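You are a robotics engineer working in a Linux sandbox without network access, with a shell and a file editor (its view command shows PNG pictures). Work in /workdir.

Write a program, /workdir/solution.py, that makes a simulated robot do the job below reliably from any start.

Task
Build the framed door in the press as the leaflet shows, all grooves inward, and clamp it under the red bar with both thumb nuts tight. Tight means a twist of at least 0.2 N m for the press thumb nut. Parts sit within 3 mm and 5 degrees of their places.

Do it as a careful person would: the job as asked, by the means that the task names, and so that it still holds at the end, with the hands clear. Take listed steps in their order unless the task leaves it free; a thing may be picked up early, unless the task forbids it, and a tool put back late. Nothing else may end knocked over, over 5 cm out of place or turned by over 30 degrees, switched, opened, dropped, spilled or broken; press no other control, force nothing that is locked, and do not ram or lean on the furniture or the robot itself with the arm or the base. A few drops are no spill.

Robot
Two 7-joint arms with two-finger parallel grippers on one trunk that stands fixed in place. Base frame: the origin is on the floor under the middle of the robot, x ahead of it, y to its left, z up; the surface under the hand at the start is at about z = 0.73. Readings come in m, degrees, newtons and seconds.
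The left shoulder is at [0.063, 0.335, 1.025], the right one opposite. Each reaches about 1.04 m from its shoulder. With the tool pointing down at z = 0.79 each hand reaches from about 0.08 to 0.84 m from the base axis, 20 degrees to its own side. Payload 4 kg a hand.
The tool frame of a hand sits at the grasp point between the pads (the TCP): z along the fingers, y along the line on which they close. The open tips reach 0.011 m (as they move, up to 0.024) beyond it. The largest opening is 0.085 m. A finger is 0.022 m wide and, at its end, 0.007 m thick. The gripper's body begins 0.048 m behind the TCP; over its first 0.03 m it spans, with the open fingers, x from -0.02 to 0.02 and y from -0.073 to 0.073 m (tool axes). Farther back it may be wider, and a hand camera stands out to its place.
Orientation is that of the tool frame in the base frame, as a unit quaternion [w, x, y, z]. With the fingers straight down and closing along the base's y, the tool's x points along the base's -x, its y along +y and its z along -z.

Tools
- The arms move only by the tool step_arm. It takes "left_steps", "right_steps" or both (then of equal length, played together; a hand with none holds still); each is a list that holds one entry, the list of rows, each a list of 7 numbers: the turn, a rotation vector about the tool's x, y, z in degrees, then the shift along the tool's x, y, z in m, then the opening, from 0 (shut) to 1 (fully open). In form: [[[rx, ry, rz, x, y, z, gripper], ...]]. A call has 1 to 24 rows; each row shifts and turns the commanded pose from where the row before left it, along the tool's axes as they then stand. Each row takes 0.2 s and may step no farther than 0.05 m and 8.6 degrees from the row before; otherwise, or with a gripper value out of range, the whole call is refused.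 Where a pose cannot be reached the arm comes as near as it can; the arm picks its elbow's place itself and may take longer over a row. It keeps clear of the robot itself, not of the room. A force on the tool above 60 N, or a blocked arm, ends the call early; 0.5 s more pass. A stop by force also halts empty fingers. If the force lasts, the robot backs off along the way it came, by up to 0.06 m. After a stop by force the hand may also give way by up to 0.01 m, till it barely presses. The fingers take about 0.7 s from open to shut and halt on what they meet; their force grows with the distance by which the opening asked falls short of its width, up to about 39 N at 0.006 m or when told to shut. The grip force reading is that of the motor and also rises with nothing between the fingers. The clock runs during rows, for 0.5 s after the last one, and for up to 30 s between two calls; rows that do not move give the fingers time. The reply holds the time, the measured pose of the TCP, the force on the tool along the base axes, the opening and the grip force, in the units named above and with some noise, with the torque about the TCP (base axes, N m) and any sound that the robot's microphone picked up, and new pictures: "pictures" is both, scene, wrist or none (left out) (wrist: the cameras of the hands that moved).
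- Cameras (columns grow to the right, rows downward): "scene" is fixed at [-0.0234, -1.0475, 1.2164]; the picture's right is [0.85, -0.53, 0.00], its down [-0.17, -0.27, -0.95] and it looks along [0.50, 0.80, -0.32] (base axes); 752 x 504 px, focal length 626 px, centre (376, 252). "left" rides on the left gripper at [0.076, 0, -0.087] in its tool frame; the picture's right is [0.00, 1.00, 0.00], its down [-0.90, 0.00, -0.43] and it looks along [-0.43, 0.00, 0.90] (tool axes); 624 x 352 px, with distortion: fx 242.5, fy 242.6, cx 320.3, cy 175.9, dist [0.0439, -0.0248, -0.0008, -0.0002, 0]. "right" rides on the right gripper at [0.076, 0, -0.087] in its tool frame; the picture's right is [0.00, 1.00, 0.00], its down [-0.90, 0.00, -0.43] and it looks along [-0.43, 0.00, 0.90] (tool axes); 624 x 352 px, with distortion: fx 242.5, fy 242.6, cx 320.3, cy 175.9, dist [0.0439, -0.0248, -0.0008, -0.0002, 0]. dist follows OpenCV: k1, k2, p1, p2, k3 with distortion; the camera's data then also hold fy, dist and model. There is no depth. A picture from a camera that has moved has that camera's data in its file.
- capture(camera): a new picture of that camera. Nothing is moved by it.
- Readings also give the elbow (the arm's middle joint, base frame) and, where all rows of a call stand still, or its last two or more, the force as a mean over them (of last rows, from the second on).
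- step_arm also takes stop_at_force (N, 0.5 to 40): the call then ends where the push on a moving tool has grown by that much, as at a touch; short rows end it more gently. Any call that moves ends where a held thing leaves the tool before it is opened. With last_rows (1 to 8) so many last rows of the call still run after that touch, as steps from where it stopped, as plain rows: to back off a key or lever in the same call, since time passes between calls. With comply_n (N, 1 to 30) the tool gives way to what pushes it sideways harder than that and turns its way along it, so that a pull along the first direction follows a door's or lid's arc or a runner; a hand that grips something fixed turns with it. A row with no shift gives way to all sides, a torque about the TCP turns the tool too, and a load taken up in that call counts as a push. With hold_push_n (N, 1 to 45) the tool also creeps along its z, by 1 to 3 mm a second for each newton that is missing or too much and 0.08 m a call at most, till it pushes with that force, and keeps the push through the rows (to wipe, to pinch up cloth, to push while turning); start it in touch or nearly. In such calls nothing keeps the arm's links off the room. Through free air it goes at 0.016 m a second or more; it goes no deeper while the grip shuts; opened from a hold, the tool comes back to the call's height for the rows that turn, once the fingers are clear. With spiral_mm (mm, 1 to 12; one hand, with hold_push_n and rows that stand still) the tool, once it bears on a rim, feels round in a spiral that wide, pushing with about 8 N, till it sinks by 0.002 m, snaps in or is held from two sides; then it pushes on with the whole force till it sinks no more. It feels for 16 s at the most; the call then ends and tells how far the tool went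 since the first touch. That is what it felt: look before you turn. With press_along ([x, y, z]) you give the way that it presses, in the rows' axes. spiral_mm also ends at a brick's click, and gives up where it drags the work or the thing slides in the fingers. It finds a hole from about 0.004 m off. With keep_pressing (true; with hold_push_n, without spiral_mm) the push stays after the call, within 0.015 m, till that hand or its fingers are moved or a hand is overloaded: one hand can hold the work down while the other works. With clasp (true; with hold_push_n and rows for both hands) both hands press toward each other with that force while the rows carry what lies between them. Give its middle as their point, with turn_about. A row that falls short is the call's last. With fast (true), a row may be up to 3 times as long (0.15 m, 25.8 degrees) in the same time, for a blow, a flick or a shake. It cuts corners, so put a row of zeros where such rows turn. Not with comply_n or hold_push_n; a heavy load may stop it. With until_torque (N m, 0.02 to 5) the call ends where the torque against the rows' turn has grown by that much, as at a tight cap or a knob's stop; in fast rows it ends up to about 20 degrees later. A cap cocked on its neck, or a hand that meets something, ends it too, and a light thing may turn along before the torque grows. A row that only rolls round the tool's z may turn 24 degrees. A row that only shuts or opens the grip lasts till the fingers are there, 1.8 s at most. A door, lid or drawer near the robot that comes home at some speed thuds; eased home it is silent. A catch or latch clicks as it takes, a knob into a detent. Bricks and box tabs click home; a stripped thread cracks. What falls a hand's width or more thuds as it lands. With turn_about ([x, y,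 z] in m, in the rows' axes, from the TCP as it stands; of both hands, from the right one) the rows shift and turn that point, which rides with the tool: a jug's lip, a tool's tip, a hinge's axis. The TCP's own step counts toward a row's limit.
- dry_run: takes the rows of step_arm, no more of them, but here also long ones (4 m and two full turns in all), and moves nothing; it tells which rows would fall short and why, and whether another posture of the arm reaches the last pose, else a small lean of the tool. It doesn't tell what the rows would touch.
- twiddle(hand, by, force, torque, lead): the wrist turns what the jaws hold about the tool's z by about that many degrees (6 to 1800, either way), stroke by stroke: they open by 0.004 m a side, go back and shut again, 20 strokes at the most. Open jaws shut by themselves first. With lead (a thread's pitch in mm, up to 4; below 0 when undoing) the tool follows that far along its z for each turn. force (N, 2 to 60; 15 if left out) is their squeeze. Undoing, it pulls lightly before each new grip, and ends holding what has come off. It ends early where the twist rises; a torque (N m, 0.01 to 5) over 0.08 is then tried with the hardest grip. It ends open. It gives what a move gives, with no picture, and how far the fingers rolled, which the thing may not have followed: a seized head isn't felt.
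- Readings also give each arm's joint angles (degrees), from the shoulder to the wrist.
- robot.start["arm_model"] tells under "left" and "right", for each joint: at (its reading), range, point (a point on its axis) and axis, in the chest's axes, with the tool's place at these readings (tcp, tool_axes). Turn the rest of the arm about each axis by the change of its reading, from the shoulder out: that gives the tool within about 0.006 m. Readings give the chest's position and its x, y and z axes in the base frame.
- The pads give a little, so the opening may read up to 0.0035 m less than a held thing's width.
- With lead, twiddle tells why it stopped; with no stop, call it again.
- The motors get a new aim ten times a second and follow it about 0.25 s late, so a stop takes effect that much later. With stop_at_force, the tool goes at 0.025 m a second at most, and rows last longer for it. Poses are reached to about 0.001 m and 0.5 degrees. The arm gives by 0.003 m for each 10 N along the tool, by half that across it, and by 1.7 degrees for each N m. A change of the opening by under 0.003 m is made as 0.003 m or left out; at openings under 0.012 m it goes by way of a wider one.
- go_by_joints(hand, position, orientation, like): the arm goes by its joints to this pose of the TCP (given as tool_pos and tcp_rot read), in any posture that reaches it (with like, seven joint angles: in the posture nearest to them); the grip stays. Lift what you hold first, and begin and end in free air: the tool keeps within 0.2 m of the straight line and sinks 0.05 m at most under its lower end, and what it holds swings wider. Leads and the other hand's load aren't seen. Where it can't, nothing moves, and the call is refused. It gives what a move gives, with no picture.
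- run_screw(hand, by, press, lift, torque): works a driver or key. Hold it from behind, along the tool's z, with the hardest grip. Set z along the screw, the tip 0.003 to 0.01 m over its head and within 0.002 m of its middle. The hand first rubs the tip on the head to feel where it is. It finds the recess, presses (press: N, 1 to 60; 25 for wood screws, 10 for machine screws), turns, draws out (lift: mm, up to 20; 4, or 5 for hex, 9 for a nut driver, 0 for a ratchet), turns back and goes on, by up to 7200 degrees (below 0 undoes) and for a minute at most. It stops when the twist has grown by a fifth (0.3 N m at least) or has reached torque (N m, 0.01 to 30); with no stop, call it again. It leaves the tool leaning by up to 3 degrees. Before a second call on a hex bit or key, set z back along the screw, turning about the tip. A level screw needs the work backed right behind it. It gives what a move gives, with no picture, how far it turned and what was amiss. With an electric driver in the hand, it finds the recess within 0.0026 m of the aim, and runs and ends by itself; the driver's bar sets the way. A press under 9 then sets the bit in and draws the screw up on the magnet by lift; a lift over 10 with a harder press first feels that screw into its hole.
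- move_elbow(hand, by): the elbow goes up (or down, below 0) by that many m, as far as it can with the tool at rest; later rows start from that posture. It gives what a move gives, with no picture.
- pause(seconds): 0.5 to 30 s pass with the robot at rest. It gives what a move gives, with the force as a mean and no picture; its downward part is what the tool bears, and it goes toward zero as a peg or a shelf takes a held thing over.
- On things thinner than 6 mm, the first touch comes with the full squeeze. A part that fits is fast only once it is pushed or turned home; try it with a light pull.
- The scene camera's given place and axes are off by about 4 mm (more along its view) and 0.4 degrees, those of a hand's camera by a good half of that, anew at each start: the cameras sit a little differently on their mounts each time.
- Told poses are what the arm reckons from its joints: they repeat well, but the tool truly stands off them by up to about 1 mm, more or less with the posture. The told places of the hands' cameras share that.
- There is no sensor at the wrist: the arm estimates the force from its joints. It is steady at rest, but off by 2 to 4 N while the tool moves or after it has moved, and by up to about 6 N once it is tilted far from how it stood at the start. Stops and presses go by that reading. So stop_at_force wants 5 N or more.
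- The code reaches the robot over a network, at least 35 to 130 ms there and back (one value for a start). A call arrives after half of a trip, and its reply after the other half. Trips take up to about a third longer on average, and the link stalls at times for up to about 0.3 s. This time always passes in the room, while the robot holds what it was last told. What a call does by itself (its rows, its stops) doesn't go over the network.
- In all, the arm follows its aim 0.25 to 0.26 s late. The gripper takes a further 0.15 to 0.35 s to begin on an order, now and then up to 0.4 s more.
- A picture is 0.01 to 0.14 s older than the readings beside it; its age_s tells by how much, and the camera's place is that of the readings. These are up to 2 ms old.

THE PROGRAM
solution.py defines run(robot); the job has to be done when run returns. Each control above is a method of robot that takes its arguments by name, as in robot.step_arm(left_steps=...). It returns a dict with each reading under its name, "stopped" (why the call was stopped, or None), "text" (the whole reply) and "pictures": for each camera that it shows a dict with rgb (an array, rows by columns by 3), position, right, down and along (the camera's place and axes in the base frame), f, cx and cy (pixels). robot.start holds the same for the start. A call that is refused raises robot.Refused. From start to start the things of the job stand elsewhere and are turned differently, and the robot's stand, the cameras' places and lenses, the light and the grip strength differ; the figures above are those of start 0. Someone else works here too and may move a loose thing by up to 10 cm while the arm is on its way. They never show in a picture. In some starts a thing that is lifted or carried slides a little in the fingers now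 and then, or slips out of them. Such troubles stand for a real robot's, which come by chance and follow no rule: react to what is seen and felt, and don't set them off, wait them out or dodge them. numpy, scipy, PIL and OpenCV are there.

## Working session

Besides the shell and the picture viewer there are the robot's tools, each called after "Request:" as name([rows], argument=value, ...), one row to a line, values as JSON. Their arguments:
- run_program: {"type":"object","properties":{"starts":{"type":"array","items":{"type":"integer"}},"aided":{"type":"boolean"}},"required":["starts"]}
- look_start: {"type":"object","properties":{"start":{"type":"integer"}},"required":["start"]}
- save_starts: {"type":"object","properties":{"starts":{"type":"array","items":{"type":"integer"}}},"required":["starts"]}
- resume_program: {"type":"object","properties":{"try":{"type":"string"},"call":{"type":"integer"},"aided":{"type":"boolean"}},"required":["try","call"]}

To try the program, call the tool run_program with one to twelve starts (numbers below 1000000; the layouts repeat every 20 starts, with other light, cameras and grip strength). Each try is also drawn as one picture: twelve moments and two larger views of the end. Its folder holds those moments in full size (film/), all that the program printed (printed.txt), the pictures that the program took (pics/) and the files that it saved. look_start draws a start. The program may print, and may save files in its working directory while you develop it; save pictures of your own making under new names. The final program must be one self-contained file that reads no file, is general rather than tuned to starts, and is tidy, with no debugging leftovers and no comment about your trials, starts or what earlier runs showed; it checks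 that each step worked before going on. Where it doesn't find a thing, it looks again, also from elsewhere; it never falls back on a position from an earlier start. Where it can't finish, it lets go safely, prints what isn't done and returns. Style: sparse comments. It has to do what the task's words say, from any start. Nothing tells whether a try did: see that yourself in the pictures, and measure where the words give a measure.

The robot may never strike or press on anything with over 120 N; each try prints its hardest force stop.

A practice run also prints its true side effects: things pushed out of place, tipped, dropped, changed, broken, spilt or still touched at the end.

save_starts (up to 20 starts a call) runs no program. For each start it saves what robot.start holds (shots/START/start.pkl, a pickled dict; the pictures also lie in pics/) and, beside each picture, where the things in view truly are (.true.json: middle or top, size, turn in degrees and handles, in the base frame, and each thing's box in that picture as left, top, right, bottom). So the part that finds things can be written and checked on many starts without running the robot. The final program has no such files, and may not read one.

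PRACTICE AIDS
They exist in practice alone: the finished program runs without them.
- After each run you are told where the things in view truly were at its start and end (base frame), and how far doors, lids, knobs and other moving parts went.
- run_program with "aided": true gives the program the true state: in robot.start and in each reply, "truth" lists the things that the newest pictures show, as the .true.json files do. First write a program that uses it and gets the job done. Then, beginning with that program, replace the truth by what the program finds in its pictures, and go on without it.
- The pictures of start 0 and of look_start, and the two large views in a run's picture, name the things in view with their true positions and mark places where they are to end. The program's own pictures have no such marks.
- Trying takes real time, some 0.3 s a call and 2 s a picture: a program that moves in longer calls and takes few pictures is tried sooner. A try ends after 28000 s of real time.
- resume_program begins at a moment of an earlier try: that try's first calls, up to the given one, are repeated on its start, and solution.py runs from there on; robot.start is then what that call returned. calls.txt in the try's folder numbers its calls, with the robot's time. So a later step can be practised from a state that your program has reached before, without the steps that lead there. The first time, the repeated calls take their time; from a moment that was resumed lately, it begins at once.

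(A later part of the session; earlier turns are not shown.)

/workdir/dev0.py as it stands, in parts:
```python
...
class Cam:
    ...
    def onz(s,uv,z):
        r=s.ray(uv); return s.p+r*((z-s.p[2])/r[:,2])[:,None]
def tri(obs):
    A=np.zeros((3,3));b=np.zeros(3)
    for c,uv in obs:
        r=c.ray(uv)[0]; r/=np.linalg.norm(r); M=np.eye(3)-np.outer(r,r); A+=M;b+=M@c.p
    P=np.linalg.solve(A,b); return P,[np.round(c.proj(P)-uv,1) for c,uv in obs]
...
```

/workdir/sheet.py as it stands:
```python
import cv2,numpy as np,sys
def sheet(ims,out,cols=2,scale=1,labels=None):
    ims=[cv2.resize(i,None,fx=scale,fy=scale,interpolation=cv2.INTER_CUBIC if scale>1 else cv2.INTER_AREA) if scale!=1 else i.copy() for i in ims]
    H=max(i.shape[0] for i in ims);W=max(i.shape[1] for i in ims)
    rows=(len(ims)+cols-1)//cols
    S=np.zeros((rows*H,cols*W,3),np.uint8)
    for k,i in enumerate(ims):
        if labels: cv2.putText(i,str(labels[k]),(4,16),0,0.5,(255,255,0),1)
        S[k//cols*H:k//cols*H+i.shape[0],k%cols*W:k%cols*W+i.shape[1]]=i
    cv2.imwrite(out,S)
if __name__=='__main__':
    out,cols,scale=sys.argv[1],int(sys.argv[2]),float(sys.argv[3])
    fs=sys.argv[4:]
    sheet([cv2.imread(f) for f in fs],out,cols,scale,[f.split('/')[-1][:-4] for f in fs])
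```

View /workdir/v/a.png

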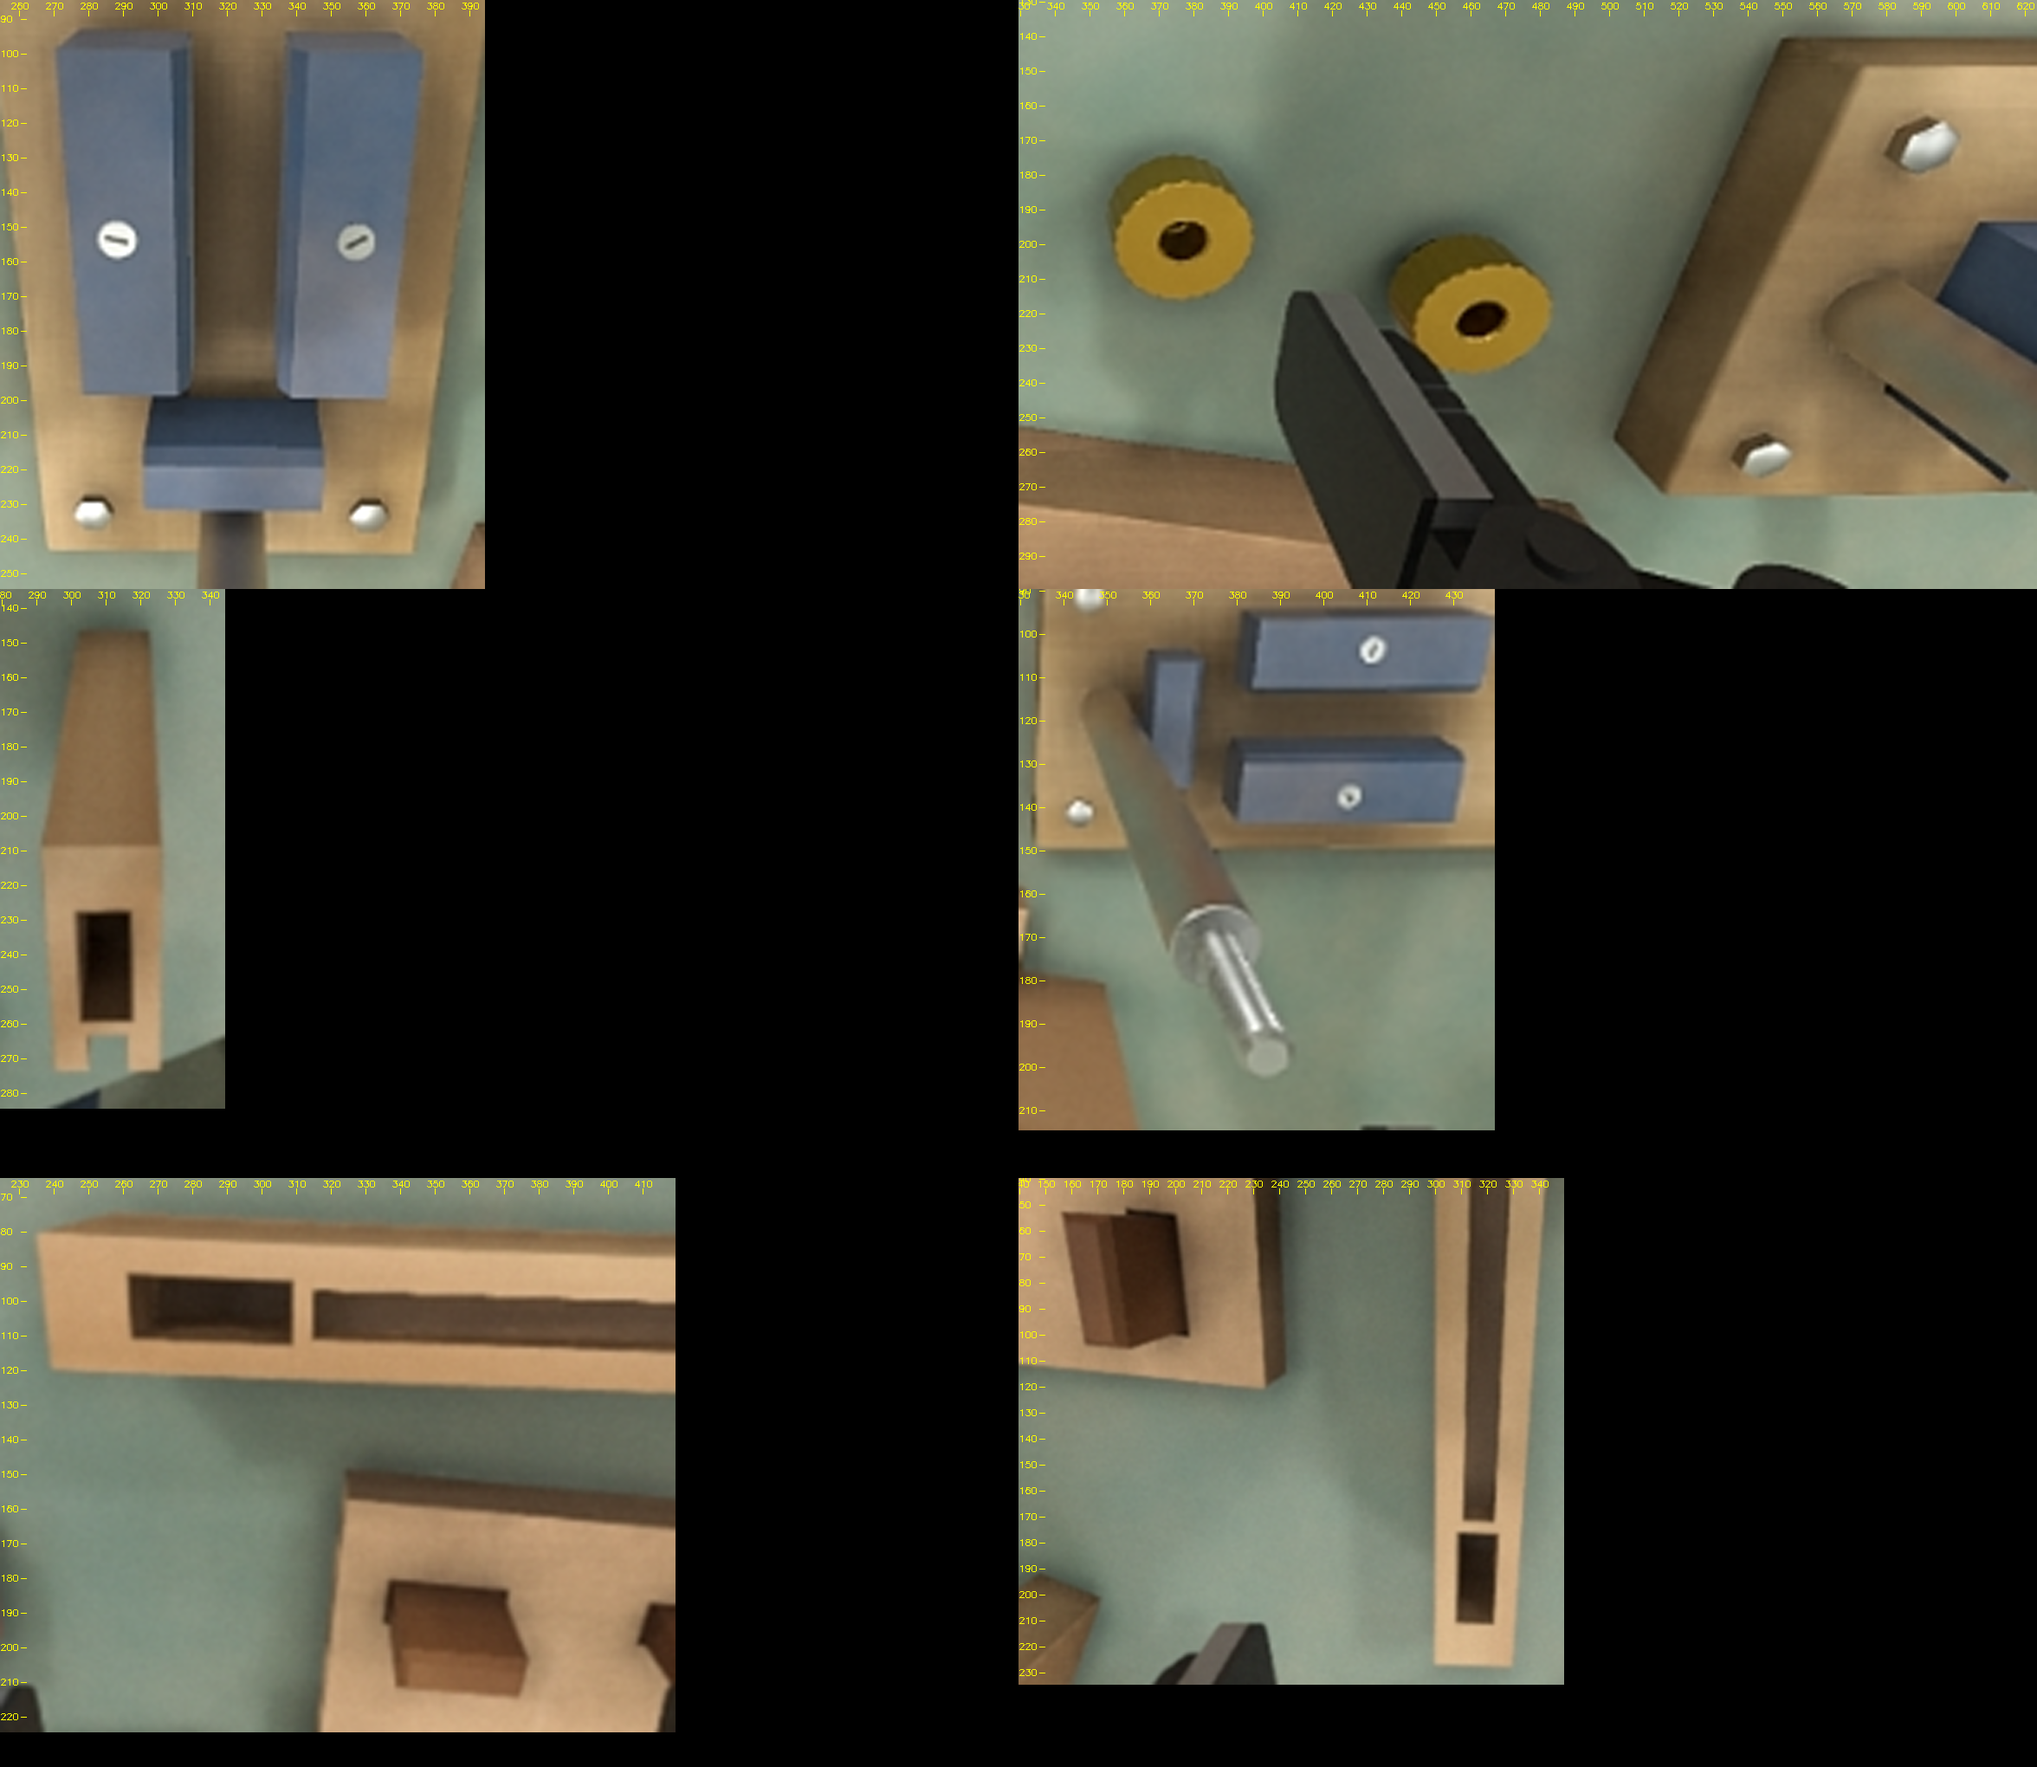

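```bash
cd /workdir; cat > t1.py <<'EOF'
from dev0 import *
np.set_printoptions(precision=4,suppress=True,linewidth=150)
C={int(f.split('/')[-1][:3]):Cam(f) for f in sorted(glob.glob('runs/002_start3/pics/*.png'))}
def T(n,*o): P,r=tri([(C[i],np.array([u,v],float)) for i,u,v in o]); print(n,P,r); return P
T('screw near',(16,288,153.5),(23,411,103.5),(4,255,100),(11,236,141))
T('screw far',(16,357,154),(23,406,137.5),(4,260,148),(11,244,195))
T('screw nearL',(4,474,100),(11,509,141),(9,451,120))
T('screw farL',(4,464,148),(11,490,196),(9,435,186))
T('bolt',(16,281,232),(32,591,171),(23,346,91),(4,172,81))
T('bolt2',(16,360.5,233),(32,545,261),(23,343.5,141),(4,190,152))
T('corner',(16,268,243),(32,573,148),(4,155,67))
T('corner2',(16,373,244),(32,516,272),(4,181,162),(23,333,149))
T('cornerL',(4,570,66),(9,591,70))
T('studtop',(23,387,197.5),(25,375,283),(18,323,268),(34,521,257))
T('shoulder',(23,375,171),(25,366,249),(18,323,240),(34,493,231))
T('studL',(2,534,206),(36,86,288))
for n,uv in [('blk',[(270.5,99),(303.5,99),(305,198.5),(278,198),(343,99),(376,99),(366,199),(339,199)]),('stop',[(295.5,219),(347.5,219),(347,231.5),(296,231.5)])]:
    print(n,C[16].onz(uv,0.771))
print('stile',C[41].onz([(235,80),(239,120),(261,92.5),(309,94.5),(309,112.5),(262,111),(314.5,97),(314.5,111.5)],0.775))
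print('stile',C[59].onz([(300,227),(330,228),(308.5,176),(324.5,176.5),(323,211),(308,211),(311.5,172),(323.5,172)],0.775))
print('rail',C[52].onz([(291.5,208),(326,208.5),(325.5,273.5),(295.5,273.5),(301.5,227.5),(317.5,227.5),(317.5,259.5),(302.5,259.5),(304.5,263.5),(316.5,263.5)],0.83))
EOF
python3 t1.py
```

```text
screw near [ 0.4581 -0.1309  0.7744] [array([-0.8,  1.4]), array([-0.3,  0.6]), array([0.6, 0.2]), array([ 0.9, -0.7])]
screw far [ 0.5039 -0.1307  0.7754] [array([-1.2,  1.9]), array([-0.3,  0.4]), array([ 1., -0.]), array([ 0.8, -0. ])]
screw nearL [0.4583 0.0701 0.773 ] [array([0.1, 0. ]), array([ 0.1, -0.1]), array([-0.2,  0.1])]
screw farL [0.5034 0.0689 0.7763] [array([-2.,  0.]), array([ 1.3, -0. ]), array([1.4, 0.2])]
bolt [ 0.4447 -0.2153  0.7507] [array([-1.1,  0.4]), array([-0.1, -0.2]), array([-0.3,  0.6]), array([0.9, 0.3])]
bolt2 [ 0.5171 -0.2152  0.7508] [array([-0.8,  0.3]), array([-0.3, -0.2]), array([0.1, 0.8]), array([ 0.3, -0.4])]
corner [ 0.4318 -0.2302  0.748 ] [array([-0.4,  0.1]), array([-0.9,  1.3]), array([ 0.2, -0.5])]
corner2 [ 0.5306 -0.2302  0.7481] [array([-0.7,  0.3]), array([-0.7, -0.7]), array([-0.2, -0.1]), array([0.4, 0.6])]
cornerL [0.4301 0.1555 0.7621] [array([-0.1,  0.1]), array([ 0.1, -0.2])]
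studtop [ 0.4811 -0.2082  0.9739] [array([ 0.7, -2.4]), array([0., 2.]), array([-1., -1.]), array([-1.4,  1.2])]
shoulder [ 0.481  -0.2088  0.9373] [array([-0.1, -0. ]), array([-0. ,  1.8]), array([-1.6, -1.2]), array([-0.9,  0.2])]
studL [0.4797 0.1476 0.9731] [array([-0.2, -0.5]), array([-0.1,  0.8])]
blk [[ 0.4491 -0.0957  0.771 ]
 [ 0.4695 -0.0954  0.771 ]
 [ 0.4693 -0.1669  0.771 ]
 [ 0.4492 -0.1667  0.771 ]
 [ 0.4938 -0.0951  0.771 ]
 [ 0.5141 -0.0949  0.771 ]
 [ 0.5149 -0.1667  0.771 ]
 [ 0.4947 -0.167   0.771 ]]
stop [[ 0.4616 -0.1856  0.771 ]
 [ 0.5022 -0.1851  0.771 ]
 [ 0.5025 -0.1972  0.771 ]
 [ 0.4616 -0.1978  0.771 ]]
stile [[0.3114 0.1611 0.775 ]
 [0.3299 0.1601 0.775 ]
 [0.3168 0.1726 0.775 ]
 [0.3177 0.1955 0.775 ]
 [0.3262 0.1953 0.775 ]
 [0.3255 0.1721 0.775 ]
 [0.3188 0.1981 0.775 ]
 [0.3257 0.198  0.775 ]]
stile [[0.3416 0.4563 0.775 ]
 [0.3231 0.4572 0.775 ]
 [0.3356 0.4217 0.775 ]
 [0.3267 0.4221 0.775 ]
 [0.3275 0.4448 0.775 ]
 [0.3364 0.4447 0.775 ]
 [0.3339 0.4193 0.775 ]
 [0.3273 0.4193 0.775 ]]
rail [[0.4591 0.4566 0.83  ]
 [0.4435 0.4656 0.83  ]
 [0.4655 0.5059 0.83  ]
 [0.4812 0.4972 0.83  ]
 [0.4609 0.4699 0.83  ]
 [0.4533 0.4741 0.83  ]
 [0.4644 0.494  0.83  ]
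 [0.472  0.4897 0.83  ]
 [0.4725 0.4929 0.83  ]
 [0.4664 0.4964 0.83  ]]
```

```bash
cd /workdir; python3 -c "
import pickle
L=pickle.load(open('runs/002_start3/log.pkl','rb'))
h,c,l=L[5]
print(c['truth']); print({k:v for k,v in c['pictures'][h].items() if k!='rgb'}); print([k for k in l]); print(l['truth'][:2] if 'truth' in l else None)
for h,c,l in L[:8]: print(c['pictures'][h]['age_s'], l[h+'_tool_pos'], c['pictures'][h]['position'], [x for x in l['text'].split('\n') if 'allow' in x])
"; cat runs/002_start3/calls.txt | head -20; python3 -c "import scipy,cv2,numpy;print(scipy.__version__,cv2.__version__,numpy.__version__)"; which gcc cc; python3 -c "import matplotlib"
```

```text
[{'name': 'door stile', 'centre': [0.33, 0.309, 0.752], 'size': [0.3, 0.018, 0.045], 'yaw': 88.0, 'tilt': 0, 'foot_top_z': [0.73, 0.775]}, {'name': 'door stile', 'centre': [0.273, -0.231, 0.752], 'size': [0.3, 0.018, 0.045], 'yaw': -90.0, 'tilt': 180, 'foot_top_z': [0.73, 0.775]}, {'name': 'door rail', 'centre': [0.625, 0.026, 0.78], 'size': [0.045, 0.018, 0.1], 'yaw': 134.0, 'tilt': 0, 'foot_top_z': [0.73, 0.83]}, {'name': 'door rail', 'centre': [0.466, 0.482, 0.78], 'size': [0.045, 0.018, 0.1], 'yaw': 61.0, 'tilt': 0, 'foot_top_z': [0.73, 0.83]}, {'name': 'loose tenon', 'centre': [0.402, 0.376, 0.755], 'size': [0.022, 0.008, 0.038], 'yaw': -96.0, 'tilt': 0, 'foot_top_z': [0.736, 0.774]}, {'name': 'loose tenon', 'centre': [0.397, 0.325, 0.755], 'size': [0.022, 0.008, 0.038], 'yaw': -96.0, 'tilt': 0, 'foot_top_z': [0.736, 0.774]}, {'name': 'loose tenon', 'centre': [0.392, 0.273, 0.755], 'size': [0.022, 0.008, 0.038], 'yaw': -96.0, 'tilt': 0, 'foot_top_z': [0.736, 0.774]}, {'name': 'loose tenon', 'centre': [0.386, 0.221, 0.755], 'size': [0.022, 0.008, 0.038], 'yaw': -96.0, 'tilt': 0, 'foot_top_z':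 [0.736, 0.774]}, {'name': 'centre panel', 'centre': [0.576, -0.312, 0.793], 'size': [0.224, 0.006, 0.114], 'yaw': -99.0, 'tilt': 0, 'foot_top_z': [0.736, 0.85]}, {'name': 'clamp bar', 'centre': [0.377, -0.073, 0.741], 'size': [0.396, 0.03, 0.022], 'yaw': -93.0, 'tilt': 0, 'foot_top_z': [0.73, 0.752]}, {'name': 'press thumb nut', 'centre': [0.468, -0.341, 0.739], 'size': [0.026, 0.026, 0.018], 'yaw': 79.0, 'tilt': 0, 'foot_top_z': [0.73, 0.748]}, {'name': 'press thumb nut', 'centre': [0.486, -0.28, 0.739], 'size': [0.026, 0.026, 0.018], 'yaw': -67.0, 'tilt': 0, 'foot_top_z': [0.73, 0.748]}, {'name': 'panel holder', 'centre': [0.576, -0.312, 0.742], 'size': [0.15, 0.07, 0.024], 'yaw': -99.0, 'tilt': 0, 'foot_top_z': [0.73, 0.754]}, {'name': 'leaflet', 'centre': [0.617, 0.344, 0.875], 'size': [0.42, 0.136, 0.29], 'yaw': -90.0, 'tilt': 0, 'foot_top_z': [0.73, 1.02]}, {'name': 'rail holder', 'centre': [0.418, 0.296, 0.739], 'size': [0.2, 0.09, 0.018], 'yaw': -96.0, 'tilt': 0, 'foot_top_z': [0.73, 0.748]}]
{'position': array([0.4798, 0.0059, 0.9471]), 'right': array([ 1.    , -0.0035, -0.0016]), 'down': array([-0.0025, -0.901 ,  0.4337]), 'along': array([-0.003 , -0.4337, -0.901 ]), 'f': 242.5, 'cx': 320.3, 'cy': 175.9, 'fy': 242.6, 'dist': array([ 0.0439, -0.0248, -0.0008, -0.0002,  0.    ]), 'model': 'radial', 'age_s': 0.021}
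['stopped', 'text', 'clock', 'left_tool_pos', 'left_tcp_rot', 'left_wrist_force', 'left_moment', 'left_finger_gap', 'left_gripper_force', 'left_joint angles', 'left_elbow', 'right_tool_pos', 'right_tcp_rot', 'right_wrist_force', 'right_moment', 'right_finger_gap', 'right_gripper_force', 'right_joint angles', 'right_elbow', "right joints allow a turn about the tool's z of", 'chest position', 'chest axes', 'truth', 'pictures']
[{'name': 'door stile', 'centre': [0.33, 0.309, 0.752], 'size': [0.3, 0.018, 0.045], 'yaw': 88.0, 'tilt': 0, 'foot_top_z': [0.73, 0.775]}, {'name': 'door stile', 'centre': [0.273, -0.231, 0.752], 'size': [0.3, 0.018, 0.045], 'yaw': -90.0, 'tilt': 180, 'foot_top_z': [0.73, 0.775]}]
0.027 [0.4197, -0.0707, 1.1003] [ 0.3435 -0.0721  1.1878] ["right joints allow a turn about the tool's z of: [360.0, -30.0]"]
0.021 [0.5006, -0.0704, 0.9205] [ 0.4241 -0.0716  1.0074] ["right joints allow a turn about the tool's z of: [360.0, -70.0]"]
0.036 [0.5004, -0.1289, 0.8407] [ 0.4236 -0.1288  0.9275] ["right joints allow a turn about the tool's z of: [360.0, -70.0]"]
0.041 [0.4997, -0.0122, 0.8393] [ 0.4231 -0.0123  0.9267] ["right joints allow a turn about the tool's z of: [360.0, -70.0]"]
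0.023 [0.4794, -0.0698, 0.8602] [ 0.4036 -0.0713  0.9478] ["right joints allow a turn about the tool's z of: [360.0, -80.0]"]
0.021 [0.4802, -0.0691, 0.86] [0.4798 0.0059 0.9471] ["right joints allow a turn about the tool's z of: [290.0, -170.0]"]
0.027 [0.4806, -0.1476, 0.8401] [ 0.4796 -0.0721  0.9267] ["right joints allow a turn about the tool's z of: [300.0, -160.0]"]
0.047 [0.4798, -0.1243, 1.04] [ 0.4795 -0.0494  1.1279] ["right joints allow a turn about the tool's z of: [290.0, -110.0]"]
1 1.0 s step_arm
2 1.1 s capture
3 2.7 s step_arm
4 2.8 s capture
5 4.0 s step_arm
6 4.1 s capture
7 5.3 s step_arm
8 5.4 s capture
9 6.4 s step_arm
10 6.5 s capture
11 9.5 s step_arm
12 9.6 s capture
13 10.7 s step_arm
14 10.8 s capture
15 12.5 s step_arm
16 12.6 s capture
17 14.6 s step_arm
18 14.7 s capture
19 18.5 s step_arm
20 18.6 s capture
1.16.1 4.12.0 2.3.5which: no gcc in (/usr/local/sbin:/usr/local/bin:/usr/sbin:/usr/bin:/sbin:/bin)
which: no cc in (/usr/local/sbin:/usr/local/bin:/usr/sbin:/usr/bin:/sbin:/bin)
Traceback (most recent call last):
  File "<string>", line 1, in <module>
    import matplotlib
ModuleNotFoundError: No module named 'matplotlib'
```

```bash
cd /workdir; cat > t2.py <<'EOF'
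import pickle,numpy as np
from scipy.spatial.transform import Rotation as Rot
np.set_printoptions(precision=4,suppress=True,linewidth=170)
def qR(q): return Rot.from_quat([q[1],q[2],q[3],q[0]]).as_matrix()
def m(l,h,c):
    R=qR(l[h+'_tcp_rot']); Rc=np.c_[c['right'],c['down'],c['along']]
    N=np.array([[0,1,0],[-np.cos(.445),0,-np.sin(.445)],[-np.sin(.445),0,np.cos(.445)]]).T
    return np.r_[R.T@(c['position']-l[h+'_tool_pos'])*1e3,np.degrees(Rot.from_matrix(N.T@R.T@Rc).as_rotvec())]
for i in range(0,20,2):
    s=pickle.load(open(f'shots/{i}/start.pkl','rb'))
    c=s['pictures']['left']
    print(i,m(s,'left',c).round(2),m(s,'right',s['pictures']['right']).round(2),c['f'],c['cx'],c['cy'],c['dist'],s['chest position'], s['pictures']['scene']['f'])
L=pickle.load(open('runs/002_start3/log.pkl','rb'))
for H in ('left','right'):
    M=np.array([m(l,h,c['pictures'][h]) for h,c,l in L if h==H]); print(M.mean(0),M.std(0))
EOF
python3 t2.py
```

```text
0 [ 74.9   -0.3  -87.1    0.12  -0.07   0.05] [ 74.73   0.22 -87.45   0.13  -0.1    0.04] 242.5 320.3 175.9 [ 0.0439 -0.0248 -0.0008 -0.0002  0.    ] [-0.0, -0.0, 1.0249] 626.2
2 [ 75.8   -0.5  -87.1   -0.     0.04  -0.11] [ 75.7   -0.45 -87.    -0.02  -0.01  -0.01] 242.5 320.3 175.9 [ 0.0439 -0.0248 -0.0008 -0.0002  0.    ] [0.0, 0.0002, 1.025] 637.9
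4 [ 74.97  -0.18 -87.05   0.09   0.03  -0.04] [ 74.7    0.   -87.4    0.12   0.02   0.01] 242.5 320.3 175.9 [ 0.0439 -0.0248 -0.0008 -0.0002  0.    ] [0.0, -0.0002, 1.0247] 692.4
6 [ 76.03  -0.53 -87.05   0.01  -0.     0.08] [ 75.8   -1.   -87.3   -0.02  -0.     0.04] 242.5 320.3 175.9 [ 0.0439 -0.0248 -0.0008 -0.0002  0.    ] [-0.0, 0.0, 1.0247] 594.5
8 [ 75.77   0.65 -86.85  -0.09   0.05   0.04] [ 76.07   0.55 -87.35  -0.12   0.01   0.06] 242.5 320.3 175.9 [ 0.0439 -0.0248 -0.0008 -0.0002  0.    ] [-0.0001, 0.0001, 1.0249] 692.4
10 [ 76.3   -0.57 -87.     0.02   0.08  -0.02] [ 75.53  -0.45 -87.35   0.07   0.03  -0.  ] 242.5 320.3 175.9 [ 0.0439 -0.0248 -0.0008 -0.0002  0.    ] [0.0001, 0.0002, 1.0249] 637.4
12 [ 76.2    0.8  -86.9    0.07  -0.03  -0.04] [ 76.7    0.35 -87.4    0.02  -0.04   0.06] 242.5 320.3 175.9 [ 0.0439 -0.0248 -0.0008 -0.0002  0.    ] [-0.0001, -0.0, 1.0247] 657.7
14 [ 75.83   0.65 -86.85   0.02   0.02  -0.07] [ 76.5    0.95 -87.5   -0.    -0.02  -0.06] 242.5 320.3 175.9 [ 0.0439 -0.0248 -0.0008 -0.0002  0.    ] [-0.0001, -0.0001, 1.0249] 660.3
16 [ 76.     0.75 -86.9   -0.1    0.01  -0.02] [ 75.93   0.5  -87.15  -0.02   0.04  -0.08] 242.5 320.3 175.9 [ 0.0439 -0.0248 -0.0008 -0.0002  0.    ] [0.0001, 0.0001, 1.0247] 545.7
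18 [ 75.2    0.15 -87.1    0.07  -0.02  -0.02] [ 75.4    0.5  -86.9    0.02   0.06  -0.07] 242.5 320.3 175.9 [ 0.0439 -0.0248 -0.0008 -0.0002  0.    ] [0.0, -0.0, 1.0247] 692.4
[ 76.3878   0.0905 -86.9813  -0.0117  -0.0049  -0.0738] [0.261  0.3458 0.246  0.0648 0.0773 0.0373]
[ 75.9296  -0.721  -87.283    0.0008  -0.005   -0.0666] [0.6658 0.2254 0.2514 0.0532 0.0758 0.0435]
```

```bash
cd /workdir; cat >> t2.py <<'EOF'
print()
for h,c,l in L:
    c=c['pictures'][h]; R=qR(l[h+'_tcp_rot'])
    print(h,np.array(l[h+'_tool_pos']).round(3),np.round(np.degrees(np.arctan2(R[1,0],R[0,0]))),((c['position']-l[h+'_tool_pos']-R@[.076,0,-.087])*1e3).round(1),m(l,h,c)[3:].round(2),l['chest position'])
EOF
python3 t2.py | tail -29
```

```text
right [ 0.42  -0.071  1.1  ] -180.0 [-0.4 -0.9  0.3] [-0.05 -0.14 -0.05] [0.0, -0.0, 1.0249]
right [ 0.501 -0.07   0.92 ] -180.0 [-0.7 -1.  -0.3] [ 0.01 -0.06 -0.04] [0.0, -0.0, 1.0249]
right [ 0.5   -0.129  0.841] 180.0 [-0.3 -0.9  0.3] [ 0.06 -0.07 -0.13] [0.0001, 0.0001, 1.0249]
right [ 0.5   -0.012  0.839] 180.0 [-0.6 -0.6  0.4] [ 0.03  0.16 -0.12] [0.0, -0.0, 1.0249]
right [ 0.479 -0.07   0.86 ] -180.0 [ 0.2 -0.3  0.6] [-0.04 -0.1  -0.12] [0.0, -0.0, 1.0249]
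right [ 0.48  -0.069  0.86 ] 90.0 [-1.  -1.4  0.4] [ 0.04  0.04 -0.12] [0.0, -0.0, 1.0249]
right [ 0.481 -0.148  0.84 ] 91.0 [-0.3 -0.9 -0.1] [-0.12 -0.03 -0.05] [0.0001, 0.0001, 1.0249]
right [ 0.48  -0.124  1.04 ] 90.0 [-0.5 -0.7  0.6] [-0.04  0.05 -0.02] [0.0, -0.0, 1.0249]
right [ 0.481 -0.249  1.02 ] 90.0 [-0.6 -1.2  0.3] [0.1  0.06 0.04] [0.0, -0.0, 1.0249]
right [ 0.48 -0.25  1.02] 180.0 [-0.3 -0.8  0.5] [ 0.06 -0.03 -0.09] [0.0, -0.0, 1.0249]
right [ 0.4  -0.25  1.02] 180.0 [ 0.2 -0.7  0.1] [-0.05  0.08 -0.05] [0.0, -0.0, 1.0249]
right [ 0.39  -0.299  0.84 ] 180.0 [-0.8 -0.9  0.3] [-0.03 -0.03 -0.07] [0.0, -0.0, 1.0249]
right [ 0.391 -0.36   0.84 ] -180.0 [-0.4 -0.7  0.2] [-0.01 -0.07 -0.05] [0.0, -0.0, 1.0249]
right [ 0.459 -0.379  0.8  ] -180.0 [-0.1 -0.9  0.7] [ 0.03  0.02 -0.08] [0.0, -0.0, 1.0249]
right [ 0.4   -0.381  1.05 ] -180.0 [ 0.  -0.8  0. ] [ 0.03  0.03 -0.05] [0.0, -0.0, 1.0249]
left [0.42 0.3  1.  ] -180.0 [-1.   0.2 -0.3] [-0.12 -0.11 -0.05] [0.0, -0.0, 1.0249]
left [0.42  0.299 0.84 ] -180.0 [-0.6  0.1  0.1] [-0.11 -0.02 -0.  ] [0.0, -0.0, 1.0249]
left [0.378 0.201 0.811] 180.0 [-0.3 -0.3  0. ] [-0.03 -0.   -0.07] [0.0, -0.0001, 1.0249]
left [0.381 0.4   0.81 ] -180.0 [-0.3 -0.4 -0.2] [ 0.01  0.1  -0.08] [0.0, -0.0, 1.0249]
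left [0.38  0.399 0.9  ] 180.0 [-0.2 -0.1 -0.1] [ 0.03 -0.06 -0.09] [0.0, -0.0, 1.0249]
left [0.49  0.481 0.87 ] -180.0 [-0.8 -0.   0. ] [-0.01 -0.03 -0.04] [0.0, -0.0, 1.0249]
left [0.449 0.48  0.901] -119.0 [-0.3 -0.1  0. ] [-0.04  0.13 -0.16] [0.0, -0.0, 1.0249]
left [0.45  0.47  0.849] -119.0 [-0.3 -0.3  0.3] [ 0.11 -0.01 -0.1 ] [0.0, -0.0, 1.0249]
left [0.45  0.47  0.921] -119.0 [-0.7 -0.1 -0.3] [ 0.05 -0.03 -0.05] [0.0, -0.0, 1.0249]
left [0.359 0.35  0.92 ] -90.0 [-0.4 -0.  -0.2] [ 0.02  0.06 -0.05] [0.0, -0.0, 1.0249]
left [0.33  0.44  0.809] -90.0 [-0.9 -0.1 -0.2] [-0.1  -0.12 -0.07] [0.0, -0.0, 1.0249]
left [0.36  0.349 0.96 ] 180.0 [-0.6 -0.  -0. ] [-0.01 -0.09 -0.11] [0.0, -0.0, 1.0249]
left [0.43  0.351 0.93 ] 180.0 [-0.5 -0.4  0.3] [ 0.05  0.1  -0.08] [0.0, -0.0, 1.0249]
```

```bash
cd /workdir; cat > ex.py <<'EOF'
import numpy as np, pickle
from scipy.spatial.transform import Rotation as Rot
def qR(q): return Rot.from_quat([q[1],q[2],q[3],q[0]]).as_matrix()
def down(az,tilt=0,roll=0):
    a=np.radians(az); x=np.array([np.cos(a),np.sin(a),0]); z=np.array([0,0,-1.])
    return np.c_[x,np.cross(z,x),z]@Rot.from_euler('YX',[tilt,roll],degrees=True).as_matrix()
class A:
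    def __init__(s,robot):
        s.r=robot; s.last=robot.start; s.log=[]; s.g={'left':1,'right':1}; s.c={h:s.pose(h) for h in s.g}
    def pose(s,h): return np.array(s.last[h+'_tool_pos']),qR(s.last[h+'_tcp_rot'])
    def pic(s,h):
        c=s.r.capture(camera=h); s.log.append((h,c,dict(s.last)))
    def go(s,h,p,R,g=None,pic=True,still=0,**kw):
        p0,R0=s.c[h]; p=np.array(p,float); s.c[h]=(p,R)
        if g is not None: s.g[h]=g
        rv=Rot.from_matrix(R0.T@R).as_rotvec()
        n=int(max(np.linalg.norm(p-p0)/0.045,np.degrees(np.linalg.norm(rv))/8,0))+1
        rows=[];Rc=R0
        for i in range(n):
            rows.append([*np.degrees(rv/n),*(Rc.T@(p-p0)/n),s.g[h]]); Rc=Rc@Rot.from_rotvec(rv/n).as_matrix()
        rows+=[[0]*6+[s.g[h]]]*still
        for i in range(0,len(rows),24):
            s.last=s.r.step_arm(**{h+'_steps':[[[float(v) for v in r] for r in rows[i:i+24]]]},**kw)
        p1,R1=s.pose(h)
        print(h[0],s.last['clock'],p.round(4),'err',((p1-p)*1e3).round(1),np.degrees(Rot.from_matrix(R1@R.T).as_rotvec()).round(2),s.last['stopped'],s.last[h+'_wrist_force'],s.last[h+'_finger_gap'])
        if pic: s.pic(h)
EOF
cat ex.py > solution.py; cat >> solution.py <<'EOF'
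def run(robot):
    a=A(robot)
    print(robot.dry_run(right_steps=[[[0,0,0,0,0,0.1,1],[0,0,0,-1,0,0,1]]]))
    a.go('right',[0.40,-0.50,1.05],down(150),pic=False)
    a.go('right',[0.42,-0.56,0.85],down(150))
    for i in range(4):
        a.last=robot.pause(seconds=0.5); a.pic('right'); c=a.log[-1][1]['pictures']['right']
        print(a.last['right_tool_pos'],a.last['right_tcp_rot'],c['position'],c['along'],c['right'],a.last['right_wrist_force'])
    for i in range(1,5): a.go('right',[0.42+.0003*i,-0.56,0.85],down(150),pic=False)
    for i in range(1,5): a.go('right',[0.4212,-0.56+.0003*i,0.85],down(150),pic=False)
    for i in range(1,5): a.go('right',[0.4212,-0.5588-.0003*i,0.85],down(150),pic=False)
    for i in range(1,5): a.go('right',[0.4212,-0.56,0.85],down(150+.15*i),pic=False)
    for g in (.7,.5,.35,.26,.2,.1,0): a.go('right',[0.4212,-0.56,0.85],down(150),g=g,still=4)
    a.go('right',[0.42,-0.56,1.06],down(150),g=0.45,pic=False)
    a.go('right',[0.40,-0.12,1.06],down(180),pic=False)
    a.go('left',[0.40,0.25,1.2],down(270),pic=False)
    a.go('left',[0.40,0.10,1.16],down(270,90))
    a.pic('scene')
    a.go('right',[0.40,-0.12,1.06],down(90),pic=False); a.pic('left')
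    a.go('right',[0.40,-0.12,1.06],down(90),g=0.1,still=4,pic=False); a.pic('left')
    a.go('right',[0.40,-0.12,1.06],down(90),g=1,still=4,pic=False); a.pic('left')
    a.go('left',[0.40,0.30,1.2],down(270),pic=False)
    for p,R in [([.48,-.03,1.05],down(90)),([.48,-.03,.88],down(90)),([.48,-.03,.88],down(135)),([.48,-.03,.88],down(180)),([.46,-.06,.88],down(180,20)),([.50,-.0,.90],down(180,-15)),([.48,-.03,.88],down(180,0,20)),([.48,-.03,.88],down(135)),([.48,-.03,.88],down(45)),([.46,-.03,.88],down(0)),([.48,-.0,.88],down(-45)),([.48,.03,.88],down(-90)),([.48,.03,1.05],down(-90)),([.48,.11,1.03],down(-90)),([.44,.0,1.05],down(0)),([.48,-.17,1.01],down(90)),([.50,-.20,1.01],down(150)),([.58,-.33,1.0],down(150)),([.58,-.38,0.89],down(100)),([.60,-.40,0.89],down(170)),([.58,-.38,1.0],down(170))]:
        a.go('right',p,R,still=2)
    pickle.dump(a.log,open('log.pkl','wb'))
EOF
```

```text
(no output)
```

Request:
run_program(starts=[3])

```text
start 3: the program ran to its end; ended at 108 s after 97 calls; force stops 0; side effects: none; picture: runs/003_start3/film.png
truly, at the start (base frame, m): door stile middle [0.33, 0.309, 0.752], turned 88.0 degrees; door stile middle [0.273, -0.231, 0.752], turned -90.0 degrees; door rail middle [0.625, 0.026, 0.78], turned 134.0 degrees; door rail middle [0.466, 0.482, 0.78], turned 61.0 degrees; loose tenon middle [0.402, 0.376, 0.755], turned -96.0 degrees; loose tenon middle [0.397, 0.325, 0.755], turned -96.0 degrees; loose tenon middle [0.392, 0.273, 0.755], turned -96.0 degrees; loose tenon middle [0.386, 0.221, 0.755], turned -96.0 degrees; centre panel middle [0.576, -0.312, 0.793], turned -99.0 degrees; clamp bar middle [0.377, -0.073, 0.741], turned -93.0 degrees; press thumb nut middle [0.468, -0.341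, 0.739], turned 79.0 degrees; press thumb nut middle [0.486, -0.28, 0.739], turned -67.0 degrees; leaflet middle [0.617, 0.344, 0.875], turned -90.0 degrees; rail holder middle [0.418, 0.296, 0.739], turned -96.0 degrees
truly, at the end (base frame, m): door stile middle [0.33, 0.309, 0.752], turned 88.0 degrees; door stile middle [0.273, -0.231, 0.752], turned -90.0 degrees; door rail middle [0.625, 0.026, 0.78], turned 134.0 degrees; door rail middle [0.466, 0.482, 0.78], turned 61.0 degrees; loose tenon middle [0.402, 0.376, 0.755], turned -96.0 degrees; loose tenon middle [0.397, 0.325, 0.755], turned -96.0 degrees; loose tenon middle [0.392, 0.273, 0.755], turned -96.0 degrees; loose tenon middle [0.386, 0.221, 0.755], turned -96.0 degrees; centre panel middle [0.576, -0.312, 0.793], turned -99.0 degrees; clamp bar middle [0.377, -0.073, 0.741], turned -93.0 degrees; press thumb nut middle [0.468, -0.341, 0.739], turned 79.0 degrees; press thumb nut middle [0.486, -0.28, 0.739], turned -67.0 degrees; panel holder middle [0.576, -0.312, 0.742], turned -99.0 degrees; leaflet middle [0.617, 0.344, 0.875], turned -90.0 degrees
2.2, -0.5] 0.0853
l 48.2 [0.4  0.1  1.16] err [-0.2 -0.4  0.7] [-0.  0.  0.] None [-1.6, 2.0, -0.8] 0.0853
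r 51.5 [ 0.4  -0.12  1.06] err [-0.1 -0.3  0.8] [ 0.    0.32 -0.32] None [-0.1, 1.1, -1.3] 0.038
r 53.8 [ 0.4  -0.12  1.06] err [ 0.  -0.3  1. ] [ 0.    0.16 -0.32] None [-0.2, 1.0, -1.2] 0.008
r 56.3 [ 0.4  -0.12  1.06] err [ 0.  -0.3  1. ] [ 0.    0.16 -0.32] None [-0.2, 1.0, -1.2] 0.0853
l 59.4 [0.4 0.3 1.2] err [-0.1  0.   0.7] [-0.08 -0.08  0.08] None [-2.7, 1.0, -0.6] 0.0853
r 61.0 [ 0.48 -0.03  1.05] err [ 0.2 -0.8  0.3] [-0.08  0.24 -0.32] None [0.9, -0.6, 0.8] 0.0853
r 62.9 [ 0.48 -0.03  0.88] err [-0.4 -0.5  0.3] [-0.08 -0.08 -0.16] None [-0.1, 0.3, -0.1] 0.0853
r 65.2 [ 0.48 -0.03  0.88] err [0.7 0.  0.5] [ 0.04  0.11 -0.03] None [1.2, 1.9, -0.5] 0.0853
r 67.5 [ 0.48 -0.03  0.88] err [ 0.2 -0.3  0.9] [0.   0.11 0.  ] None [0.4, 0.1, 0.2] 0.0853
r 69.2 [ 0.46 -0.06  0.88] err [-0.3 -0.5  1. ] [0.   0.04 0.  ] None [-0.8, 0.7, 0.6] 0.0853
r 71.3 [ 0.5 -0.   0.9] err [ 0.1 -0.5  1. ] [ 0.04 -0.06 -0.34] None [2.2, -0.6, -0.4] 0.0853
r 73.2 [ 0.48 -0.03  0.88] err [ 0.1 -0.7  1.4] [ 0.08 -0.    0.  ] None [1.1, 0.9, -0.1] 0.0853
r 75.7 [ 0.48 -0.03  0.88] err [ 0.6 -0.2  1.4] [ 0.04  0.11 -0.03] None [1.1, 1.1, 0.0] 0.0853
r 79.2 [ 0.48 -0.03  0.88] err [ 0.2 -0.8  1.1] [ 0.17  0.19 -0.08] None [0.4, 0.3, 0.4] 0.0853
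r 81.6 [ 0.46 -0.03  0.88] err [-0.3 -0.8  0.9] [ 0.23  0.23 -0.23] None [0.7, 2.4, -0.3] 0.0853
r 83.9 [ 0.48 -0.    0.88] err [ 0.3 -0.3  0.4] [0.15 0.06 0.08] None [0.6, 0.1, 1.2] 0.0853
r 86.2 [0.48 0.03 0.88] err [ 0.3 -0.5  0.6] [ 0.   -0.16  0.16] None [0.1, 0.4, 0.2] 0.0853
r 88.1 [0.48 0.03 1.05] err [-0.1 -1.   1.5] [ 0.   -0.16  0.16] None [1.0, 0.6, -0.1] 0.0853
r 89.6 [0.48 0.11 1.03] err [ 0.2 -0.8  0.3] [ 0.   -0.16  0.16] None [0.5, 0.8, -0.9] 0.0853
r 93.1 [0.44 0.   1.05] err [-0.1 -0.5  1.2] [ 0.11  0.   -0.11] None [0.4, 0.6, 0.4] 0.0853
r 96.6 [ 0.48 -0.17  1.01] err [ 0.3 -0.7  1.3] [ 0.08 -0.08 -0.16] None [1.9, 1.1, -0.7] 0.0853
r 99.3 [ 0.5  -0.2   1.01] err [ 0.2 -0.5  1.7] [ 0.05 -0.25 -0.16] None [-0.1, 0.1, -0.1] 0.0853
r 101.2 [ 0.58 -0.33  1.  ] err [ 0.6 -1.5  1.5] [ 0.08 -0.14 -0.27] None [1.5, 1.8, -0.1] 0.0853
r 103.7 [ 0.58 -0.38  0.89] err [-0.3 -0.6  1.3] [ 0.09 -0.07 -0.02] None [1.4, -1.2, 0.1] 0.0853
r 106.6 [ 0.6  -0.4   0.89] err [ 0.2 -1.3  1.5] [-0.01 -0.11  0.02] None [0.6, 0.3, 1.5] 0.0853
r 108.4 [ 0.58 -0.38  1.  ] err [ 0.3 -0.7  2. ] [-0.01 -0.11  0.02] None [0.9, 0.8, 1.2] 0.0853
```

```bash
cd /workdir; ls runs; head -c 3600 runs/003*/printed.txt
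```

```text
002_start3
003_start3
{'stopped': None, 'text': 'right hand would fall short: row 2 (row 2: joint 4 at its end (1 is at the shoulder); short by 0.722 m and 0.0 degrees; no clear posture reaches the last pose from here)', 'right hand would fall short': 'row 2 (row 2: joint 4 at its end (1 is at the shoulder); short by 0.722 m and 0.0 degrees; no clear posture reaches the last pose from here)', 'pictures': {}}
r 3.7 [ 0.4  -0.5   1.05] err [-1.2 -0.8  0.9] [ 0.03  0.11 -0.16] None [0.6, 0.7, 0.0] 0.0853
r 5.3 [ 0.42 -0.56  0.85] err [-1.   0.   0.5] [ 0.03  0.11 -0.16] None [0.6, 1.3, 0.0] 0.0853
[0.4187, -0.5604, 0.8508] [0.0, 0.26, 0.965, -0.001] [ 0.3528 -0.5228  0.9382] [ 0.3718 -0.2172 -0.9025] [ 0.5022  0.8647 -0.0013] [0.0, 0.6, -0.7]
[0.4186, -0.5603, 0.8507] [0.0, 0.26, 0.965, -0.001] [ 0.3528 -0.5228  0.9381] [ 0.3716 -0.2171 -0.9026] [ 0.5023  0.8647 -0.0013] [0.1, 0.6, -0.8]
[0.4186, -0.5604, 0.8507] [0.0, 0.26, 0.965, -0.001] [ 0.3528 -0.5228  0.9382] [ 0.3717 -0.2171 -0.9026] [ 0.5023  0.8647 -0.0013] [0.0, 0.6, -0.7]
[0.4186, -0.5603, 0.8507] [0.0, 0.26, 0.965, -0.001] [ 0.3528 -0.5228  0.9382] [ 0.3717 -0.2172 -0.9026] [ 0.5023  0.8647 -0.0013] [0.0, 0.6, -0.8]
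r 11.0 [ 0.4203 -0.56    0.85  ] err [-1.7 -0.3  0.9] [-0.11  0.03 -0.16] None [0.4, 0.3, -1.1] 0.0853
r 11.8 [ 0.4206 -0.56    0.85  ] err [-0.4  0.2  0.7] [-0.11  0.03 -0.16] None [1.2, 0.9, -0.9] 0.0853
r 12.6 [ 0.4209 -0.56    0.85  ] err [-0.9 -0.1  0.7] [-0.11  0.03 -0.16] None [1.2, 0.7, -0.9] 0.0853
r 13.4 [ 0.4212 -0.56    0.85  ] err [-1.2 -0.1  0.7] [-0.11  0.03 -0.16] None [1.1, 0.7, -0.9] 0.0853
r 14.2 [ 0.4212 -0.5597  0.85  ] err [-1.2 -0.4  0.7] [-0.11  0.03 -0.16] None [1.1, 0.8, -0.9] 0.0853
r 15.0 [ 0.4212 -0.5594  0.85  ] err [-1.2 -0.7  0.7] [-0.11  0.03 -0.16] None [1.1, 0.7, -0.9] 0.0853
r 15.8 [ 0.4212 -0.5591  0.85  ] err [-0.1 -0.8  0.6] [-0.11  0.03 -0.16] None [1.0, 1.0, 0.1] 0.0853
r 16.6 [ 0.4212 -0.5588  0.85  ] err [-0.2 -1.1  0.6] [-0.11  0.03 -0.16] None [1.1, 1.1, 0.1] 0.0853
r 17.5 [ 0.4212 -0.5591  0.85  ] err [-0.2 -0.8  0.6] [-0.11  0.03 -0.16] None [1.1, 1.1, 0.1] 0.0853
r 18.3 [ 0.4212 -0.5594  0.85  ] err [-0.2 -0.5  0.6] [-0.11  0.03 -0.16] None [1.0, 1.0, 0.1] 0.0853
r 19.1 [ 0.4212 -0.5597  0.85  ] err [-0.2 -0.2  0.6] [-0.11  0.03 -0.16] None [1.1, 1.0, 0.1] 0.0853
r 19.9 [ 0.4212 -0.56    0.85  ] err [-1.1 -1.1  0.7] [-0.11  0.03 -0.16] None [1.0, 1.7, -0.1] 0.0853
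r 20.7 [ 0.4212 -0.56    0.85  ] err [-1.1 -1.   0.7] [-0.11  0.03 -0.31] None [1.1, 1.7, -0.2] 0.0853
r 21.5 [ 0.4212 -0.56    0.85  ] err [-1.1 -1.   0.7] [-0.11  0.03  0.04] None [-0.1, 1.3, 0.1] 0.0853
r 22.3 [ 0.4212 -0.56    0.85  ] err [-1.1 -1.   0.7] [-0.11  0.03 -0.11] None [-0.1, 1.3, 0.1] 0.0853
r 23.1 [ 0.4212 -0.56    0.85  ] err [-1.1 -1.   0.7] [-0.11  0.03 -0.26] None [-0.1, 1.3, 0.1] 0.0853
r 24.7 [ 0.4212 -0.56    0.85  ] err [-1.  -1.   0.8] [-0.11  0.03 -0.16] None [-0.1, 1.8, 0.4] 0.0592
r 26.8 [ 0.4212 -0.56    0.85  ] err [-1.  -0.9  0.8] [-0.11  0.03 -0.16] None [-0.1, 1.8, 0.5] 0.0423
r 28.9 [ 0.4212 -0.56    0.85  ] err [-1.  -0.9  0.8] [-0.11  0.03 -0.16] None [-0.1, 1.8, 0.4] 0.0304
r 31.5 [ 0.4212 -0.56    0.85  ] err [-1.1 -0.9  0.8] [-0.11  0.03 -0.16] None [-0.1, 1.9, 0.5] 0.0224
r 33.4 [ 0.4212 -0.56    0.85  ] err [-1.  -0.9  0.8] [-0.11  0.03 -0.16] None [-0.1, 1.8, 0.5] 0.0172
r 35.5 [ 0.4212 -0.56    0.85  ] err [-1.  -0.9  0.8] [-0.11  0.03 -0.16] None [0.0, 1.8, 0.5] 0.0084
r 37.6 [ 0.4212 -0.56    0.85  ] err [-1.  -0.9  0.8] [-0.11  0.03 -0.16] None [0.0, 1.8, 0.5] 0.0
r 39.5 [ 0.42 -0.56  1.06] err [-0.9  0.   1.1] [ 0.    0.   -0.13] N
```

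```bash
cd /workdir; f=($(ls runs/003_start3/pics/*.png)); python3 sheet.py v/a.png 3 1 ${f[@]:7:8} ${f[15]} ${f[@]:17:3}  ${f[@]:33:1} ${f[@]:35:2} ${f[@]:38:3}
cat ex.py > solution.py; cat >> solution.py <<'EOF'
def run(robot):
    a=A(robot); out=[]
    a.go('right',[0.48,-0.05,1.05],down(90),pic=False)
    a.go('right',[0.48,-0.08,0.86],down(90),pic=False)
    rng=np.random.default_rng(0)
    def st(d,n=1):
        p,R=a.c['right']; d=np.array(d,float); a.c['right']=(p+d,R)
        a.last=robot.step_arm(right_steps=[[[0,0,0,*map(float,R.T@d/n),1]]*n]); out.append((a.c['right'],dict(a.last),n))
    for ax in range(3):
        for s in (1,-1):
            for i in range(16): st(np.eye(3)[ax]*s*0.00025)
    for i in range(30):
        d=rng.normal(size=3); d*=rng.uniform(.002,.02)/np.linalg.norm(d); st(d); st(-d)
    pickle.dump(out,open('log.pkl','wb'))
EOF
```

```text
(no output)
```

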